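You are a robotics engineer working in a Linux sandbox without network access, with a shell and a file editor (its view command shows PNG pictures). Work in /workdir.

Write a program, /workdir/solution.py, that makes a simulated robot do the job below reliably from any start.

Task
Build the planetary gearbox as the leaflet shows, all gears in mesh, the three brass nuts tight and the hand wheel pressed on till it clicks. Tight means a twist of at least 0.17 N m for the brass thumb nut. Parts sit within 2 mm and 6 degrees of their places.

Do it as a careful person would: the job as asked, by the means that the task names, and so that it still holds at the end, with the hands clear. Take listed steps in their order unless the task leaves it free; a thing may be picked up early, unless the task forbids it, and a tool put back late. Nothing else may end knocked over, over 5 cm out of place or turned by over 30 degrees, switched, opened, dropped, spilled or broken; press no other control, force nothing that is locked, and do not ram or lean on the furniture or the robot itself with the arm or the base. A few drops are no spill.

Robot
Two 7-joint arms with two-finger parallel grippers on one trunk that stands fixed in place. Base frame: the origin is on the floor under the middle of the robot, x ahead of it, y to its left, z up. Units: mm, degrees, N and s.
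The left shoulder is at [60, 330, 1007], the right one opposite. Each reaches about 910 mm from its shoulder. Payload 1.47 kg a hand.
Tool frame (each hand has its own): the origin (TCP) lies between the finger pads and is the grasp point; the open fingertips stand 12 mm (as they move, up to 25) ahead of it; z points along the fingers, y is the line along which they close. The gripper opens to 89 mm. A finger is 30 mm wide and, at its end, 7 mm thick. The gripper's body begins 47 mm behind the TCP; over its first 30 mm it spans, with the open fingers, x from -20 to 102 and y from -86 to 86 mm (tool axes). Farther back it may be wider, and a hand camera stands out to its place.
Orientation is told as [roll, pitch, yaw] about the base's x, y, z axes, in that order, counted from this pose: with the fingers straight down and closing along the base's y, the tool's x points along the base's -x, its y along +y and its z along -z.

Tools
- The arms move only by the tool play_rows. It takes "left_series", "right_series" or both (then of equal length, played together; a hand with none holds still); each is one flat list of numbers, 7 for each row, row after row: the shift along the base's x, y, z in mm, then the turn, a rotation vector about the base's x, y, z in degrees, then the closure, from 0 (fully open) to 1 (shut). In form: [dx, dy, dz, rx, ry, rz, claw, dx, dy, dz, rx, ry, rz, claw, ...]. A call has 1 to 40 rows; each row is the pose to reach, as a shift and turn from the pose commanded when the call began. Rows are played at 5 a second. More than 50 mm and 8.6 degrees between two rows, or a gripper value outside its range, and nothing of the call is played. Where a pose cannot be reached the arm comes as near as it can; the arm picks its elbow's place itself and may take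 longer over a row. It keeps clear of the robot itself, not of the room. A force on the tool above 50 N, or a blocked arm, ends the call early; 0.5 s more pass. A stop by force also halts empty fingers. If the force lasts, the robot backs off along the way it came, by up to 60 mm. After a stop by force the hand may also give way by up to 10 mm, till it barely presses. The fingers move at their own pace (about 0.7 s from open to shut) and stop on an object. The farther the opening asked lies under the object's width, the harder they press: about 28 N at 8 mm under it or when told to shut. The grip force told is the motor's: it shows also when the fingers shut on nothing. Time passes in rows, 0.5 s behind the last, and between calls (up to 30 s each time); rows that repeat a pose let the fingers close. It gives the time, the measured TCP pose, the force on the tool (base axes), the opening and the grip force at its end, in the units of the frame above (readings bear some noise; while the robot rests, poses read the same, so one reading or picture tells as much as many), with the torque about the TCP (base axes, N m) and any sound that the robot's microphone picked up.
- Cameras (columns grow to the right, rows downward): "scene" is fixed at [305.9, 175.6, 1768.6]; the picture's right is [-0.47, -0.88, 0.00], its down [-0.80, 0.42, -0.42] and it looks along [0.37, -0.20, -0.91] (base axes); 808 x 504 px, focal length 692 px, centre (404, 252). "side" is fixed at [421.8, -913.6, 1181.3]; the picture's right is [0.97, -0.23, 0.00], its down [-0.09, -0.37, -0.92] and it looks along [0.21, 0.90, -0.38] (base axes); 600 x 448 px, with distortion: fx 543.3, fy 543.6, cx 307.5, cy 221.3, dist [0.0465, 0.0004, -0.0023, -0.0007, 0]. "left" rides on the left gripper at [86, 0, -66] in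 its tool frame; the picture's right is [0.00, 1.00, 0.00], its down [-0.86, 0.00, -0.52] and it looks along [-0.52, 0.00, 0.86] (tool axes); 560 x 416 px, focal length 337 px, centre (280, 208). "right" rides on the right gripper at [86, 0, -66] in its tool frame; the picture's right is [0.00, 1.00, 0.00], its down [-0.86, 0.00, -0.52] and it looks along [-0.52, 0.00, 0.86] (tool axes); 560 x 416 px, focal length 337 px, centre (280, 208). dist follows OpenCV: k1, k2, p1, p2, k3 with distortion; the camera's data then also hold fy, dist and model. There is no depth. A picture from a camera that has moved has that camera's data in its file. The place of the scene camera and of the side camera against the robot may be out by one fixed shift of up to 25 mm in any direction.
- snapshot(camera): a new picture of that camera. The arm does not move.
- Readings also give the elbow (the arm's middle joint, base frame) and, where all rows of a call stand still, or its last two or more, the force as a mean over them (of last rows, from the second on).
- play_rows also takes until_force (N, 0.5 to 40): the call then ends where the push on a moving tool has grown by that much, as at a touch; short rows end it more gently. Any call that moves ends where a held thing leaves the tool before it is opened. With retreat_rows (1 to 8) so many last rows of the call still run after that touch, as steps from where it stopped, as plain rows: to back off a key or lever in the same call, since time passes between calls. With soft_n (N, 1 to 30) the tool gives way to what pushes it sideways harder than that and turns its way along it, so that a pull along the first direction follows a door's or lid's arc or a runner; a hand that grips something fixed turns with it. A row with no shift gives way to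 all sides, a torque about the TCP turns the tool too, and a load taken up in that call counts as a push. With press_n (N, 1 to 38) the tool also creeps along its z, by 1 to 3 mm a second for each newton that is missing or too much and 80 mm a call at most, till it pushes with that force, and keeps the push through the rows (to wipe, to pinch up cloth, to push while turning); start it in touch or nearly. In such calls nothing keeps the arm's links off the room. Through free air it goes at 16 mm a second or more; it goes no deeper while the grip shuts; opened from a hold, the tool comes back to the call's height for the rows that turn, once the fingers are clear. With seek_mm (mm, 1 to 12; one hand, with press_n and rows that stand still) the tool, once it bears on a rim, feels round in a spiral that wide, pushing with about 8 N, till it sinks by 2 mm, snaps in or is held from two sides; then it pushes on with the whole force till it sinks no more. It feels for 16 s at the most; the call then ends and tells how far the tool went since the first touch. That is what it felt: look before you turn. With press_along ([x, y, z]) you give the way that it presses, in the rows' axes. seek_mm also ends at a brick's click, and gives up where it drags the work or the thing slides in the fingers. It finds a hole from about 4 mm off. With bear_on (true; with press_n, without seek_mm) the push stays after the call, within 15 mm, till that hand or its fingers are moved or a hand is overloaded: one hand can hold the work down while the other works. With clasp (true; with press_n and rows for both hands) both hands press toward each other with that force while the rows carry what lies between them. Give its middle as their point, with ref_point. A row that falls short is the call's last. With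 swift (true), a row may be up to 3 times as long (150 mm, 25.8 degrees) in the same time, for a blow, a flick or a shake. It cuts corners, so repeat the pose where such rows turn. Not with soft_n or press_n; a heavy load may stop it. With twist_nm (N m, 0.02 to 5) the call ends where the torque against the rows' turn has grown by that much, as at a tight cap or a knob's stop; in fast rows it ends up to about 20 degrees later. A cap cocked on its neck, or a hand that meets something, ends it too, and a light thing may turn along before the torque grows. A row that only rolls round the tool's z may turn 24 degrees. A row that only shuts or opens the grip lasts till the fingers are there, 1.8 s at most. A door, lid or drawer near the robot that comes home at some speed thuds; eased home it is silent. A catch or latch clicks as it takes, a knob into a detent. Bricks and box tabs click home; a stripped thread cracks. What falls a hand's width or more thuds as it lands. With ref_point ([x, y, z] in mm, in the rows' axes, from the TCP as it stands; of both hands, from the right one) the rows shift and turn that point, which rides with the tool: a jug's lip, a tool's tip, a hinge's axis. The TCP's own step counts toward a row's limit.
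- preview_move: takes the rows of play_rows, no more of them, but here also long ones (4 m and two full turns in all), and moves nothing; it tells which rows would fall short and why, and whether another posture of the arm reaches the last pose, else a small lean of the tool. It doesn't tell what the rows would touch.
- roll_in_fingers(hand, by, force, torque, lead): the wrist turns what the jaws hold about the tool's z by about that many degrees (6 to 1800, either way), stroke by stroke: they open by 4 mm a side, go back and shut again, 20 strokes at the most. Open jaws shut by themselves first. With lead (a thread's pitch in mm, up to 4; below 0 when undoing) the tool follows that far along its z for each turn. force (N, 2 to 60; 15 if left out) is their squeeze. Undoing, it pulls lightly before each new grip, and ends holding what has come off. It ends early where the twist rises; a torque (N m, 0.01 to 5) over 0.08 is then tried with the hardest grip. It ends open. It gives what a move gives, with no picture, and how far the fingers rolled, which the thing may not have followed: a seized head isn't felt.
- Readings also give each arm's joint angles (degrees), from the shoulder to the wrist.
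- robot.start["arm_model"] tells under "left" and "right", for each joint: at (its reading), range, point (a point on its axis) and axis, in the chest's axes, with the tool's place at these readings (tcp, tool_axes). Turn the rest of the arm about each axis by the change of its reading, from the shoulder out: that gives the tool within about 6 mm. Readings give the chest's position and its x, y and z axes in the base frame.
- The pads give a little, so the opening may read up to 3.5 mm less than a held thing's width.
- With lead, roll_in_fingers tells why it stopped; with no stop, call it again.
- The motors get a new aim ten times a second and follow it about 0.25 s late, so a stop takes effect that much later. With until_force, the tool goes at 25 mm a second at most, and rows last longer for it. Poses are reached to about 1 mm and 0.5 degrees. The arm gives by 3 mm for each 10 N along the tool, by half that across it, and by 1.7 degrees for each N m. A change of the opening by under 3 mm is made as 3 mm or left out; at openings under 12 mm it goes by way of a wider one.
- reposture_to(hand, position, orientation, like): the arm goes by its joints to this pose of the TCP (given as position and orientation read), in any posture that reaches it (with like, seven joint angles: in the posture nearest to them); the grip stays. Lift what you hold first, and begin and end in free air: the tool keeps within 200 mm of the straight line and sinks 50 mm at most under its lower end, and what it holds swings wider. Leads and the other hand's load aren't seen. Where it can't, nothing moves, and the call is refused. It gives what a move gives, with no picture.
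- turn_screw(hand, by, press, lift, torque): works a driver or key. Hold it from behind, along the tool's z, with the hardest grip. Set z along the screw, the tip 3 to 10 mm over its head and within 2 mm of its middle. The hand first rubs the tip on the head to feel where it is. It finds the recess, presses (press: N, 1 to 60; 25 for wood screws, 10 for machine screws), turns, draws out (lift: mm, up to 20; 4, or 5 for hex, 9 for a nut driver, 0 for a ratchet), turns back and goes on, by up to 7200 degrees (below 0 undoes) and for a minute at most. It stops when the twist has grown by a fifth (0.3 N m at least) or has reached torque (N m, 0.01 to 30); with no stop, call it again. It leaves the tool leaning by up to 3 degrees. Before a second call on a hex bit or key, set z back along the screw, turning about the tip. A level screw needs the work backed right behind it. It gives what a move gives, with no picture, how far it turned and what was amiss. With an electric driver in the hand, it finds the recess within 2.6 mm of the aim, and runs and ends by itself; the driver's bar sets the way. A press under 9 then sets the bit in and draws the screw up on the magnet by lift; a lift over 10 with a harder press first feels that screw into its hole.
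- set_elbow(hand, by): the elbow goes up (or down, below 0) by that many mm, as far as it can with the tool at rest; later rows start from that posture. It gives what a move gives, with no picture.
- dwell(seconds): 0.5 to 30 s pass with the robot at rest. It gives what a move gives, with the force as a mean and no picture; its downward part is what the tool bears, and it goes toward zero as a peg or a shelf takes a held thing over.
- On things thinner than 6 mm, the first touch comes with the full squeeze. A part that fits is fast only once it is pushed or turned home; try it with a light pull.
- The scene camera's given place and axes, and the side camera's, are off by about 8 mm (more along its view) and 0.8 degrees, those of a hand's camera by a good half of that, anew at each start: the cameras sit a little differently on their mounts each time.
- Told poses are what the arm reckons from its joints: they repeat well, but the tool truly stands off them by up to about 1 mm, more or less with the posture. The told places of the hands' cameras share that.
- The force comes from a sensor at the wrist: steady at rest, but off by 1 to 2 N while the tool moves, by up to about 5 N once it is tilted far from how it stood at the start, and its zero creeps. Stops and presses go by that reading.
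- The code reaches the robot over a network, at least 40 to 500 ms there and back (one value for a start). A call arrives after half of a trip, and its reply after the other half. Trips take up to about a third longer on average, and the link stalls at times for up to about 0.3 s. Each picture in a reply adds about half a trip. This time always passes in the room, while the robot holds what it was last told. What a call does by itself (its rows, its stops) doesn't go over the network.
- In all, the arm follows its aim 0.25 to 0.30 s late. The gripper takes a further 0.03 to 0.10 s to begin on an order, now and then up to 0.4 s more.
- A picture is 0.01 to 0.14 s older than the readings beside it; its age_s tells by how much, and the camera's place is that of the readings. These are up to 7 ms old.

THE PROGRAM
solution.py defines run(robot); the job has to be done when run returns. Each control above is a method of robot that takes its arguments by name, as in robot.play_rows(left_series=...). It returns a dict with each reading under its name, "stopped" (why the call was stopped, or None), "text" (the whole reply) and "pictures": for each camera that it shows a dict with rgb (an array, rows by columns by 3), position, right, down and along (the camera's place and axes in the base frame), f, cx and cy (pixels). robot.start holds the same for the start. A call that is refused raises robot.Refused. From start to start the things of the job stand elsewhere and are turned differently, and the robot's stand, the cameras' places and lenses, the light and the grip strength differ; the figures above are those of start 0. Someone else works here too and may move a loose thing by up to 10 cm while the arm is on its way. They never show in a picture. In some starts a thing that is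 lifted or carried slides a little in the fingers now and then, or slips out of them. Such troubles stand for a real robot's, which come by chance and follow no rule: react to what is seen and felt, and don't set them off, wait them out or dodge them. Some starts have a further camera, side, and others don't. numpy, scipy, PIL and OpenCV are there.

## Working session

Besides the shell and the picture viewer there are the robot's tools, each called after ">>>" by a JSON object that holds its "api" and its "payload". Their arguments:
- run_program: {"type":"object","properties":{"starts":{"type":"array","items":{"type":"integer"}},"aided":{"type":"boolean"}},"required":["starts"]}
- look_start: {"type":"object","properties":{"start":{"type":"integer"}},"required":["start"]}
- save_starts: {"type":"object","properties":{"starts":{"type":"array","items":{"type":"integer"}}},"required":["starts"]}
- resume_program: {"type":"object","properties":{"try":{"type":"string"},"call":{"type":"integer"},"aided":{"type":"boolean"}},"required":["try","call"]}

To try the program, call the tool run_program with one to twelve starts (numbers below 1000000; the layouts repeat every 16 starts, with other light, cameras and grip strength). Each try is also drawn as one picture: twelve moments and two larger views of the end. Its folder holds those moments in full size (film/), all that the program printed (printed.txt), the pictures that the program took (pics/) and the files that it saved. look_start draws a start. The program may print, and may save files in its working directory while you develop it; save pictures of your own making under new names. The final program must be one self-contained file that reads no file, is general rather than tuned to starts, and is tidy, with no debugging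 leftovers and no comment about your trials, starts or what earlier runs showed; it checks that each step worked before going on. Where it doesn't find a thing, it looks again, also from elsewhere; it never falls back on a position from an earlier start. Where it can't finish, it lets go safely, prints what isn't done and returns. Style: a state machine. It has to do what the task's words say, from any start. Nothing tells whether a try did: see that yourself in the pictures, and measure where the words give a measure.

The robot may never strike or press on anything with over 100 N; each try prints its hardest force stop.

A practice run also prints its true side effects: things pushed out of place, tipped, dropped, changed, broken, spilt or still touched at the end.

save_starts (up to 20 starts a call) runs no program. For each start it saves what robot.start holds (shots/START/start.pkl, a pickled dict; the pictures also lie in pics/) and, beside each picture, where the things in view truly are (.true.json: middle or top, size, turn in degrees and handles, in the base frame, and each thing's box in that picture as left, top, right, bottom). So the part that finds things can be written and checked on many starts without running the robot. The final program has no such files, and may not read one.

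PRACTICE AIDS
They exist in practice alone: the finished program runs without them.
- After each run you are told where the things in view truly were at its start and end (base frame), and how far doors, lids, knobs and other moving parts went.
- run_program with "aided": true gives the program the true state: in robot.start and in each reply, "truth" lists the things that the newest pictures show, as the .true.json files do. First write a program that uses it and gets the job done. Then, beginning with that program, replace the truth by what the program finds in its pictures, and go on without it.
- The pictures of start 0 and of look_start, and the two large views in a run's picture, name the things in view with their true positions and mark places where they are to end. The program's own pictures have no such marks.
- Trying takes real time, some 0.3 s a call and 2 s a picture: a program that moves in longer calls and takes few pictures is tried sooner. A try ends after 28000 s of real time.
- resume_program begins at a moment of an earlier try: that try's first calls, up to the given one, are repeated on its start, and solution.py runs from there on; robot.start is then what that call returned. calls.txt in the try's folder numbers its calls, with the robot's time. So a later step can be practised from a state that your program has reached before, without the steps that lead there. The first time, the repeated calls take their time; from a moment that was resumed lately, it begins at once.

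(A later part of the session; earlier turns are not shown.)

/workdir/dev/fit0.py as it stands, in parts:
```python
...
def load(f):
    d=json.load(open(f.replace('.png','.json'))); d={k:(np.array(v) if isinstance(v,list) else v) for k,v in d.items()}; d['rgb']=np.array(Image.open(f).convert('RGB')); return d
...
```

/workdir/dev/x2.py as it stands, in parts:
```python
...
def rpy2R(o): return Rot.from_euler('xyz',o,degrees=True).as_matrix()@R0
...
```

View /workdir/start0/pics/000_scene.png

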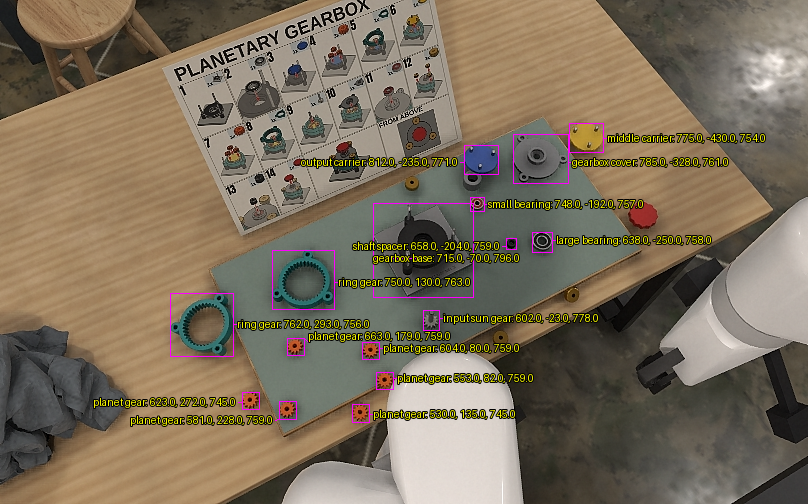

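```bash
cd /workdir && python3 -c "
import pickle,numpy as np
s=pickle.load(open('runs/008_start16/start.pkl','rb'))
print(s.keys())
for t in s['truth']: print({k:v for k,v in t.items() if k not in ('box','boxes')})
print(s['arm_model'])
print({k:(v if k!='rgb' else v.shape) for k,v in s['pictures']['scene'].items()})
"; ls runs/008_start16 runs/008_start16/film
```

```text
dict_keys(['stopped', 'text', 'clock', 'left_position', 'left_orientation', 'left_wrist_force', 'left_moment', 'left_finger_gap', 'left_gripper_force', 'left_joint angles', 'left_elbow', 'right_position', 'right_orientation', 'right_wrist_force', 'right_moment', 'right_finger_gap', 'right_gripper_force', 'right_joint angles', 'right_elbow', 'chest position', 'chest axes', 'truth', 'pictures', 'arm_model'])
{'name': 'gearbox base', 'centre': [715.0, -70.0, 796.0], 'size': [120.0, 120.0, 85.0], 'yaw': -90.0, 'tilt': 0, 'foot_top_z': [754.0, 839.0]}
{'name': 'large bearing', 'centre': [638.0, -250.0, 758.0], 'size': [32.0, 32.0, 8.0], 'yaw': -6.0, 'tilt': 0, 'foot_top_z': [754.0, 762.0]}
{'name': 'output carrier', 'centre': [812.0, -235.0, 771.0], 'size': [58.0, 58.0, 34.0], 'yaw': -98.0, 'tilt': 4, 'foot_top_z': [752.0, 791.0]}
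{'name': 'middle carrier', 'centre': [775.0, -430.0, 754.0], 'size': [58.0, 58.0, 28.0], 'yaw': -84.0, 'tilt': 0, 'foot_top_z': [740.0, 768.0]}
{'name': 'planet gear', 'centre': [553.0, 82.0, 759.0], 'size': [25.0, 25.0, 11.0], 'yaw': -173.0, 'tilt': 0, 'foot_top_z': [754.0, 765.0]}
{'name': 'planet gear', 'centre': [663.0, 179.0, 759.0], 'size': [25.0, 25.0, 11.0], 'yaw': 100.0, 'tilt': 0, 'foot_top_z': [754.0, 765.0]}
{'name': 'planet gear', 'centre': [530.0, 135.0, 745.0], 'size': [25.0, 25.0, 11.0], 'yaw': 161.0, 'tilt': 0, 'foot_top_z': [740.0, 751.0]}
{'name': 'planet gear', 'centre': [623.0, 272.0, 745.0], 'size': [25.0, 25.0, 11.0], 'yaw': -153.0, 'tilt': 0, 'foot_top_z': [740.0, 751.0]}
{'name': 'planet gear', 'centre': [581.0, 228.0, 759.0], 'size': [25.0, 25.0, 11.0], 'yaw': 10.0, 'tilt': 0, 'foot_top_z': [754.0, 765.0]}
{'name': 'planet gear', 'centre': [604.0, 80.0, 759.0], 'size': [25.0, 25.0, 11.0], 'yaw': -5.0, 'tilt': 0, 'foot_top_z': [754.0, 765.0]}
{'name': 'ring gear', 'centre': [762.0, 293.0, 756.0], 'size': [96.0, 95.0, 18.0], 'yaw': -24.0, 'tilt': 9, 'foot_top_z': [737.0, 776.0]}
{'name': 'ring gear', 'centre': [750.0, 129.0, 763.0], 'size': [96.0, 95.0, 18.0], 'yaw': -1.0, 'tilt': 0, 'foot_top_z': [754.0, 772.0]}
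{'name': 'input sun gear', 'centre': [602.0, -23.0, 778.0], 'size': [25.0, 25.0, 49.0], 'yaw': 128.0, 'tilt': 0, 'foot_top_z': [754.0, 803.0]}
{'name': 'gearbox cover', 'centre': [785.0, -328.0, 761.0], 'size': [96.0, 94.0, 15.0], 'yaw': -90.0, 'tilt': 0, 'foot_top_z': [754.0, 769.0]}
{'name': 'small bearing', 'centre': [748.0, -192.0, 757.0], 'size': [22.0, 22.0, 7.0], 'yaw': -41.0, 'tilt': 0, 'foot_top_z': [754.0, 761.0]}
{'name': 'shaft spacer', 'centre': [658.0, -204.0, 759.0], 'size': [15.0, 15.0, 10.0], 'yaw': -68.0, 'tilt': 0, 'foot_top_z': [754.0, 764.0]}
{'left': {'at': [38.16, -19.85, -15.88, 127.39, -5.58, 71.81, -155.13], 'range': [[-175.0, 175.0], [-116.0, 118.0], [-175.0, 175.0], [-3.0, 181.0], [-175.0, 175.0], [-95.0, 178.0], [-175.0, 175.0]], 'point': [[60.0, 330.0, 0.0], [60.0, 330.0, 0.0], [-18.2, 391.5, 275.6], [28.0, 373.4, 292.7], [348.1, 233.0, 259.2], [348.1, 233.0, 259.2], [417.0, 200.9, 162.3]], 'axis': [[0.0, 0.0, -1.0], [0.6179, 0.7863, 0.0], [0.2669, -0.2098, -0.9406], [0.3919, 0.9153, -0.0929], [-0.8616, 0.4006, 0.3118], [0.4214, 0.9069, -0.0005], [-0.0001, 0.0006, 1.0]], 'slides': [False, False, False, False, False, False, False], 'tcp': [417.1, 200.8, 12.5], 'tool_axes': [[-1.0, 0.0009, -0.0001], [0.0009, 1.0, -0.0006], [0.0001, -0.0006, -1.0]]}, 'right': {'at': [83.37, -19.29, -51.6, 122.38, -15.89, 70.57, -141.17], 'range': [[-175.0, 175.0], [-116.0, 118.0], [-175.0, 175.0], [-3.0, 181.0], [-175.0, 175.0], [-95.0, 178.0], [-175.0, 175.0]], 'point': [[60.0, -330.0, 0.0], [60.0, -330.0, 0.0], [48.8, -426.2, 276.5], [93.2, -400.3, 287.3], [377.6, -198.9, 243.8], [377.6, -198.9, 243.8], [436.8, -151.2, 146.9]], 'axis': [[0.0, 0.0, 1.0], [-0.9933, 0.1154, 0.0], [-0.0381, -0.3282, 0.9439], [-0.5316, 0.8065, 0.2589], [0.735, 0.5911, -0.3322], [-0.6265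, 0.7794, 0.0007], [-0.0001, 0.0008, -1.0]], 'slides': [False, False, False, False, False, False, False], 'tcp': [436.8, -151.1, -2.9], 'tool_axes': [[-1.0, 0.0006, 0.0001], [0.0006, 1.0, 0.0008], [-0.0001, 0.0008, -1.0]]}}
{'position': array([ 440.5,   34.3, 1828.1]), 'right': array([-0.2462, -0.9692,  0.    ]), 'down': array([-0.9553,  0.2426, -0.1691]), 'along': array([ 0.1639, -0.0416, -0.9856]), 'f': 590.1, 'cx': 404.0, 'cy': 252.0, 'age_s': 0.051, 'rgb': (504, 808, 3)}
runs/008_start16:
calls.txt
film
film.png
left_c0.pkl
left_c1.pkl
left_c2.pkl
left_c3.pkl
left_c4.pkl
left_s0.pkl
left_s1.pkl
left_s2.pkl
left_s3.pkl
pics
printed.txt
right_c0.pkl
right_c1.pkl
right_c2.pkl
right_c3.pkl
right_c4.pkl
right_s0.pkl
right_s1.pkl
right_s2.pkl
right_s3.pkl
scene.pkl
solution.py
start.pkl

runs/008_start16/film:
00_0s.png
01_7s.png
02_14s.png
03_26s.png
04_32s.png
05_39s.png
06_48s.png
07_54s.png
08_62s.png
09_73s.png
10_73s.png
11_74s.png
```

```bash
cd /workdir && cat > dev/pm.py <<'E'
import sys,pickle,numpy as np,cv2
from PIL import Image
# pm.py out cols scale files...  (whole pkl pictures; name:r rotates 180)
out,cols,sc=sys.argv[1],int(sys.argv[2]),float(sys.argv[3]); T=[]
for n in sys.argv[4:]:
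    rot=n.endswith(':r'); n=n[:-2] if rot else n
    im=pickle.load(open(n,'rb'))['rgb']
    if rot: im=im[::-1,::-1]
    im=cv2.resize(im,None,fx=sc,fy=sc,interpolation=cv2.INTER_CUBIC); cv2.putText(im,n[-22:],(3,14),0,0.45,(255,255,0),1); T.append(im)
while len(T)%cols: T.append(T[0]*0)
Image.fromarray(np.vstack([np.hstack(T[i:i+cols]) for i in range(0,len(T),cols)])).save(out)
E
d=runs/008_start18; python3 dev/pm.py /tmp/a.png 3 1 $d/left_s0.pkl:r $d/right_s1.pkl:r $d/right_s0.pkl:r $d/left_s3.pkl $d/right_s2.pkl $d/right_s3.pkl
```

```text
(no output)
```

View /tmp/a.png

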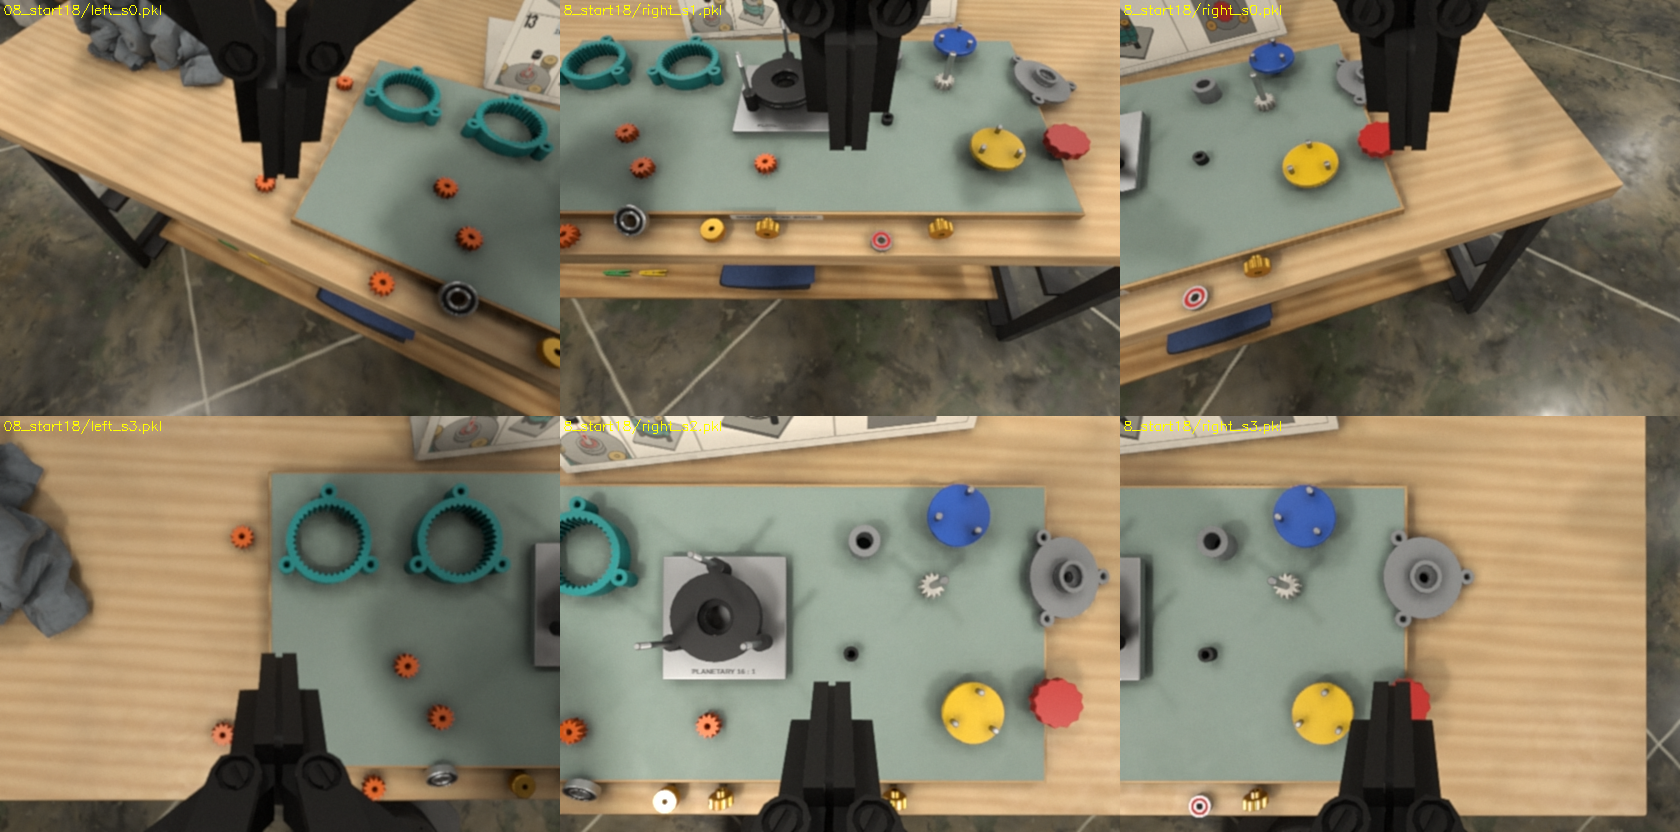

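```bash
cd /workdir && python3 -c "
import pickle,numpy as np,glob
exec(open('dev/x2.py').read())
np.set_printoptions(suppress=True,precision=2,linewidth=200)
for f in [f'shots/{i}/start.pkl' for i in range(16)]+sorted(glob.glob('runs/008*/start.pkl')):
    s=pickle.load(open(f,'rb')); o=f[-16:-10]
    for k in ('left','right'):
        p=s['pictures'][k]; R=rpy2R(s[k+'_orientation']); 
        o+=f\" | {((p['position']-s[k+'_position'])@R).round(0)} {(p['along']@R).round(2)} f{p['f']:.0f} {p['rgb'].shape[1]} {p.get('dist','')}\"
    p=s['pictures']['scene']; print(o,'|',p['f'],p.get('dist',''),np.array(s['chest position']))
"
```

```text
hots/0 | [ 86.  -0. -67.] [-0.52  0.    0.86] f337 560  | [ 86.   1. -66.] [-0.52 -0.    0.86] f337 560  | 692.4  [  -0.    -0.  1007.1]
hots/1 | [ 86.   0. -67.] [-0.52  0.    0.86] f337 560  | [ 87.   0. -66.] [-0.52  0.    0.86] f337 560  | 572.5  [   0.     0.  1007.1]
hots/2 | [ 86.  -0. -67.] [-0.52  0.    0.86] f337 560  | [ 86.   0. -66.] [-0.52  0.    0.86] f337 560  | 662.9  [   0.    -0.1 1006.8]
hots/3 | [ 87.  -0. -67.] [-0.52  0.    0.86] f337 560  | [ 86.  -0. -66.] [-0.52  0.    0.86] f337 560  | 692.4  [  -0.    -0.1 1007.1]
hots/4 | [ 86.   0. -67.] [-0.52  0.    0.86] f337 560  | [ 87.   0. -66.] [-0.52 -0.    0.86] f337 560  | 692.4  [   0.1    0.1 1007. ]
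hots/5 | [ 87.   0. -66.] [-0.52 -0.    0.86] f337 560  | [ 86.  -0. -66.] [-0.52 -0.    0.86] f337 560  | 625.2  [  -0.2   -0.1 1006.9]
hots/6 | [ 85.   0. -64.] [-0.52 -0.    0.86] f337 560  | [ 86.  -1. -66.] [-0.52 -0.    0.86] f337 560  | 553.9  [  -0.2   -0.3 1006.8]
hots/7 | [ 86.   0. -67.] [-0.52 -0.    0.86] f337 560  | [ 87.  -0. -66.] [-0.52  0.    0.86] f337 560  | 637.1  [  -0.1    0.1 1007. ]
hots/8 | [ 87.   0. -67.] [-0.52  0.    0.86] f337 560  | [ 87.   0. -66.] [-0.52 -0.    0.86] f337 560  | 692.4  [   0.    -0.1 1007.1]
hots/9 | [ 86.  -0. -67.] [-0.52  0.    0.86] f337 560  | [ 87.   0. -66.] [-0.52 -0.    0.85] f337 560  | 689.5  [  -0.1    0.  1006.9]
ots/10 | [ 87.  -0. -67.] [-0.52 -0.    0.86] f337 560  | [ 86.   0. -66.] [-0.52 -0.    0.86] f337 560  | 535.8  [   0.1   -0.  1007.2]
ots/11 | [ 86.  -0. -67.] [-0.52  0.    0.86] f337 560  | [ 86.   0. -66.] [-0.52  0.    0.86] f337 560  | 688.5  [   0.2   -0.  1006.8]
ots/12 | [ 87.  -0. -67.] [-0.52 -0.    0.86] f337 560  | [ 86.  -0. -66.] [-0.52 -0.    0.86] f337 560  | 615.8  [   0.2    0.  1007. ]
ots/13 | [ 87.  -0. -67.] [-0.52  0.    0.86] f337 560  | [ 86.   0. -66.] [-0.52  0.    0.86] f337 560  | 548.1  [  -0.1    0.  1006.9]
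ots/14 | [ 87.   0. -67.] [-0.52  0.    0.86] f337 560  | [ 86.  -0. -66.] [-0.52  0.    0.86] f337 560  | 692.4  [  -0.    -0.1 1007.1]
ots/15 | [ 87.   0. -67.] [-0.52  0.    0.86] f337 560  | [ 86.  -0. -66.] [-0.52  0.    0.86] f337 560  | 598.3  [  -0.     0.1 1007. ]
tart16 | [ 86.   0. -67.] [-0.52 -0.    0.86] f337 560  | [ 86.  -0. -66.] [-0.52  0.    0.86] f337 560  | 590.1  [  -0.   -0. 1007.]
tart17 | [ 86.   0. -67.] [-0.52  0.    0.86] f337 560  | [ 86.   0. -66.] [-0.52  0.    0.86] f337 560  | 486.9  [  -0.    -0.2 1007. ]
tart18 | [ 87.   0. -67.] [-0.52 -0.    0.86] f337 560  | [ 87.  -0. -66.] [-0.52  0.    0.86] f337 560  | 669.4  [   0.1   -0.2 1006.9]
tart19 | [ 86.   0. -67.] [-0.52  0.    0.86] f337 560  | [ 86.   0. -66.] [-0.52  0.    0.86] f337 560  | 486.1  [   0.1    0.1 1007.1]
tart20 | [ 86.   0. -67.] [-0.52  0.    0.86] f337 560  | [ 87.  -0. -66.] [-0.52  0.    0.86] f337 560  | 691.7  [   0.1    0.  1006.9]
tart21 | [ 87.  -0. -67.] [-0.52 -0.    0.86] f337 560  | [ 86.  -0. -66.] [-0.52 -0.    0.86] f337 560  | 675.3  [  -0.     0.1 1006.9]
tart22 | [ 87.   0. -67.] [-0.52 -0.    0.86] f337 560  | [ 86.  -0. -66.] [-0.52 -0.    0.86] f337 560  | 687.3  [  -0.2   -0.1 1007. ]
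tart23 | [ 86.   0. -67.] [-0.52 -0.    0.86] f337 560  | [ 87.   0. -66.] [-0.52 -0.    0.86] f337 560  | 632.0  [   0.     0.1 1006.9]
```

```bash
cd /workdir && for s in 16 19 21 22; do echo == $s; grep -o '^[sc][0-9]* \|p\[[^]]*\] o\[[^]]*\]\|\[[^]]*\]$\|^SHORT' runs/008_start$s/printed.txt | paste -sd' ' | sed 's/ \([sc][0-9]* \)/\n\1/g' | cut -c1-130 | head -18; done; cat runs/008_start16/calls.txt | head -8
```

```text
== 16
s  p[465.3, -358.7, 990.1] o[0.0, 0.0, -32.1] [64.0, -27.8, -58.6, 125.6, -24.9, 71.5, -130.9]
s  p[465.2, -139.7, 990.0] o[0.1, 0.2, -2.7] [87.7, -10.0, -59.2, 118.4, -9.1, 67.1, -144.9]
s  p[665.4, -179.8, 990.0] o[0.1, 30.9, -179.9] [74.4, 22.2, -63.8, 111.3, 22.1, 29.6, 1.2]
s  p[665.4, -379.3, 990.0] o[0.1, 30.9, -179.8] [51.5, 14.0, -59.1, 115.5, 29.7, 28.8, -26.3]
c20  p[700.3, -75.3, 908.8] o[0.3, 20.1, -158.2] [52.9, 39.3, -40.6, 87.7, 34.8, 44.0, -20.0]
c2  p[716.3, -95.8, 906.5] o[-1.9, -0.3, 101.6] [40.3, 59.8, -49.6, 49.2, 41.9, 82.7, 83.3]
c6  p[728.6, -68.5, 908.7] o[-1.2, 6.0, -168.3] [37.6, 57.7, -38.2, 48.1, 33.3, 76.2, -2.2]
c4  p[707.0, -47.1, 907.0] o[3.7, 1.4, -88.2] [36.6, 54.4, -28.3, 50.5, 23.6, 75.6, -77.0]
c0  p[691.5, -62.4, 906.5] o[0.2, 0.0, -18.1] [32.0, 51.1, -18.4, 52.9, 14.7, 77.7, -144.9]
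s  p[464.7, 221.9, 991.1] o[0.0, -0.2, 13.0] [35.1, -11.3, -18.7, 124.4, -4.1, 66.2, -148.7]
s  p[464.3, 1.2, 989.5] o[0.0, -0.1, 0.2] [44.8, 9.0, -6.1, 102.4, 0.9, 68.6, -141.4]
s  p[665.1, 40.1, 990.0] o[0.0, 31.1, 179.9] [56.5, 23.5, -32.3, 97.7, -4.1, 34.5, 32.2]
s  p[665.6, 239.2, 990.2] o[0.0, 31.1, 179.9] [41.6, 9.6, -33.3, 115.8, 0.3, 25.4, 9.8]
c20  p[701.7, -60.4, 909.2] o[0.2, 19.9, 148.8] [39.3, 47.3, -13.2, 65.0, 12.7, 49.0, -6.0]
c12  p[704.1, -33.3, 904.2] o[11.8, -2.1, -111.7] [43.4, 55.2, -29.6, 52.6, 27.3, 65.6, 87.3]
c16  p[710.8, -61.5, 908.9] o[2.9, 15.5, 159.1] [39.0, 55.3, -17.2, 49.8, 16.3, 60.9, 3.6]
c14  p[685.4, -79.5, 904.8] o[-13.2, 4.9, 78.2] [34.9, 51.9, -3.1, 54.3, 2.5, 59.7, -69.0]
c8  p[675.7, -65.0, 903.1] o[-5.4, -6.2, 8.9] [28.6, 55.3, 9.3, 46.9, -8.2, 70.1, -135.8]
== 19
s  p[464.9, -410.2, 990.4] o[-0.1, -0.1, -39.1] [63.7, -31.2, -63.4, 124.0, -29.1, 73.4, -127.8]
s  p[465.5, -190.0, 989.9] o[-0.2, 0.0, -8.9] [87.1, -19.2, -61.3, 121.7, -18.2, 68.9, -137.1]
s  p[665.4, -230.1, 990.4] o[0.0, 31.1, 179.8] [69.0, 17.0, -61.7, 114.7, 18.7, 27.2, -1.8]
s  p[665.5, -428.4, 990.6] o[0.0, 31.1, -179.9] [41.2, 14.3, -54.2, 113.6, 33.3, 30.5, -33.9]
c20  p[700.3, -125.1, 908.7] o[0.0, 19.8, -162.3] [50.7, 36.2, -41.0, 92.5, 33.9, 42.4, -20.3]
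c0  p[718.5, -144.8, 907.3] o[-0.1, 0.1, 98.0] [38.0, 58.3, -50.3, 52.1, 41.2, 83.7, 82.3]
c4  p[733.2, -119.3, 909.1] o[-0.6, 4.0, -172.3] [34.6, 56.2, -38.4, 50.7, 32.3, 77.3, -2.4]
c2  p[711.7, -96.0, 907.5] o[1.8, 0.5, -91.9] [32.7, 52.5, -26.8, 52.8, 21.5, 76.9, -76.8]
c0  p[691.2, -110.3, 906.8] o[-0.1, -0.2, -22.3] [30.3, 45.5, -19.0, 62.8, 13.8, 73.7, -144.9]
s  p[464.6, 169.7, 989.6] o[0.0, -0.2, 6.6] [38.3, -7.8, -15.9, 121.4, -2.5, 66.0, -149.8]
s  p[465.7, -47.7, 990.1] o[0.1, 0.1, 0.2] [46.6, 15.8, -4.3, 93.2, 1.2, 71.3, -137.7]
s  p[665.6, -9.5, 989.7] o[0.1, 31.2, 180.0] [63.2, 30.6, -37.9, 90.0, 2.5, 38.1, 32.1]
s  p[665.0, 191.1, 990.5] o[0.2, 31.1, 180.0] [55.4, 13.2, -43.2, 113.3, 3.0, 26.7, 13.0]
c20  p[701.8, -110.5, 909.9] o[0.1, 19.9, 145.8] [41.5, 56.8, -15.5, 48.4, 15.3, 56.3, -5.5]
c16  p[699.5, -77.6, 900.8] o[15.7, -2.9, -114.6] [46.9, 57.4, -31.5, 51.3, 30.7, 61.6, 86.6]
c20  p[704.2, -106.7, 908.6] o[3.9, 19.7, 156.4] [41.6, 56.6, -16.3, 49.2, 16.5, 55.7, 3.6]
c18  p[678.4, -123.7, 904.1] o[-17.0, 6.1, 74.6] [39.1, 54.0, -5.4, 52.4, 4.4, 55.7, -69.8]
c12  p[669.3, -108.4, 900.6] o[-7.8, -9.2, 6.3] [32.8, 57.0, 7.1, 45.4, -6.9, 65.9, -136.1]
== 21
s  p[464.6, -310.1, 989.4] o[0.1, 0.3, -25.1] [41.7, -16.2, -35.5, 126.6, -9.8, 67.1, -143.8]
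s  p[464.9, -89.2, 990.3] o[-0.1, -0.3, 0.2] [53.8, -0.8, -22.9, 113.9, -0.5, 66.6, -149.0]
s  p[665.5, -130.5, 989.9] o[0.2, 30.8, -179.8] [57.4, 17.1, -40.2, 108.0, 0.2, 29.7, 21.1]
s  p[665.3, -328.7, 989.9] o[0.0, 31.0, -179.8] [38.1, 8.7, -38.9, 117.4, 11.8, 25.2, -8.5]
c20  p[700.9, -28.0, 908.9] o[-0.1, 20.0, -154.7] [42.7, 38.5, -23.6, 82.1, 20.9, 43.0, -11.8]
c4  p[714.8, -48.4, 906.6] o[-4.2, -0.7, 105.5] [37.7, 58.1, -35.3, 45.9, 30.6, 78.4, 87.3]
c10  p[720.8, -22.1, 909.9] o[-1.5, 9.9, -164.6] [37.0, 53.1, -24.5, 53.2, 21.2, 67.2, 1.1]
c6  p[701.5, 0.3, 907.3] o[5.6, 1.9, -84.5] [33.0, 55.4, -13.3, 45.8, 11.2, 73.8, -72.0]
c2  p[686.4, -14.9, 906.1] o[1.2, -1.6, -14.5] [27.2, 53.1, -1.0, 48.2, 0.6, 76.8, -139.0]
s  p[464.5, 270.7, 990.4] o[0.1, 0.0, 19.6] [62.6, -19.6, -48.7, 125.7, -15.8, 68.4, -138.7]
s  p[465.0, 50.7, 990.2] o[0.3, -0.1, 0.2] [73.8, 4.6, -40.4, 108.9, 2.9, 67.8, -147.3]
s  p[664.6, 90.0, 989.4] o[-0.2, 30.9, 179.8] [79.9, 32.4, -65.1, 102.9, 28.2, 35.1, 6.8]
s  p[664.7, 290.4, 990.1] o[-0.1, 30.9, 179.9] [69.0, 17.9, -68.2, 116.0, 28.7, 28.3, -15.5]
c20  p[701.1, -11.8, 909.1] o[0.2, 19.8, 151.8] [54.2, 47.5, -40.2, 73.9, 37.4, 50.4, -19.0]
c8  p[708.9, 12.4, 905.1] o[7.7, -1.5, -108.1] [47.2, 60.7, -50.5, 50.0, 45.1, 76.2, 82.3]
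c12  p[717.3, -16.3, 908.9] o[1.9, 11.7, 162.0] [44.4, 58.8, -38.9, 48.4, 35.4, 69.6, -2.8]
c10  p[692.7, -36.1, 905.8] o[-9.4, 3.2, 81.7] [43.8, 54.7, -28.7, 52.1, 24.7, 68.0, -77.4]
c6  p[679.2, -19.3, 904.7] o[-3.9, -4.5, 12.2] [38.6, 51.3, -18.1, 54.4, 15.1, 70.2, -144.7]
== 22
SHORT [131.8, -110.3, -29.7, 115.0, -86.3, 152.3, -175.4]
s  p[463.2, -377.1, 1006.7] o[0.0, 0.0, 52.6] [131.8, -110.3, -29.7, 115.0, -86.3, 152.3, -175.4] SHORT [131.7, -110.2, -29.7, 115
s  p[462.9, -377.2, 1007.1] o[-0.1, 0.1, 52.5] [131.7, -110.2, -29.7, 115.0, -86.2, 152.3, -175.3] SHORT [131.7, -110.2, -29.7, 11
s  p[462.9, -377.2, 1007.0] o[-0.1, 0.1, 52.5] [131.7, -110.2, -29.7, 115.0, -86.2, 152.3, -175.3] SHORT [131.7, -110.2, -29.7, 11
s  p[462.9, -377.2, 1007.0] o[-0.1, 0.1, 52.5] [131.7, -110.2, -29.7, 115.0, -86.2, 152.3, -175.3] SHORT [131.7, -110.2, -29.7, 11
c20  p[462.9, -377.2, 1007.0] o[-0.1, 0.1, 52.5] [131.7, -110.2, -29.7, 115.0, -86.2, 152.3, -175.3] SHORT [134.2, -111.4, -27.6, 
c0  p[464.5, -376.6, 1006.6] o[0.1, 0.1, 52.6] [134.2, -111.4, -27.6, 114.7, -88.0, 154.5, -175.4] SHORT [134.2, -111.3, -27.6, 11
c2  p[464.4, -376.7, 1006.7] o[0.0, 0.1, 52.6] [134.2, -111.3, -27.6, 114.7, -88.0, 154.5, -175.4] SHORT [134.2, -111.4, -27.6, 11
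c0  p[464.4, -376.7, 1006.7] o[0.0, 0.1, 52.6] [134.2, -111.4, -27.6, 114.7, -88.0, 154.5, -175.4] SHORT [134.2, -111.4, -27.6, 11
c0  p[464.4, -376.7, 1006.7] o[0.0, 0.1, 52.6] [134.2, -111.4, -27.6, 114.7, -88.0, 154.5, -175.4] SHORT [121.4, -100.2, -21.0, 11
s  p[465.1, 121.8, 990.0] o[0.0, 0.0, 0.7] [27.1, -3.5, 0.1, 117.1, 0.0, 66.5, -152.0]
s  p[464.3, -98.6, 989.2] o[0.2, 0.1, 0.3] [38.9, 23.5, 10.0, 82.6, -4.2, 74.5, -130.4]
s  p[664.9, -60.3, 989.4] o[0.2, 31.1, -179.8] [56.8, 34.6, -27.1, 79.8, -4.7, 43.3, 40.2]
s  p[664.5, 138.7, 989.3] o[0.2, 31.1, -179.8] [47.1, 14.5, -29.6, 109.2, -6.4, 28.9, 25.1]
c24  p[695.9, -155.5, 907.9] o[-0.1, 24.0, 142.9] [40.4, 59.7, -7.0, 44.4, 7.0, 52.2, -2.1]
c20  p[695.6, -122.7, 898.2] o[19.9, -3.2, -117.9] [44.8, 58.3, -20.8, 48.9, 21.5, 55.5, 90.0]
c24  p[698.5, -150.9, 906.2] o[4.3, 23.4, 153.5] [39.6, 59.6, -6.2, 44.7, 6.5, 52.1, 7.3]
c22  p[672.0, -166.8, 902.0] o[-20.9, 7.5, 71.4] [37.6, 57.0, 3.5, 49.2, -4.4, 51.8, -66.2]
1 2.3 s play_rows
2 4.7 s play_rows
3 4.8 s snapshot
4 7.3 s play_rows
5 7.5 s snapshot
6 13.6 s play_rows
7 13.8 s snapshot
8 16.2 s play_rows
```

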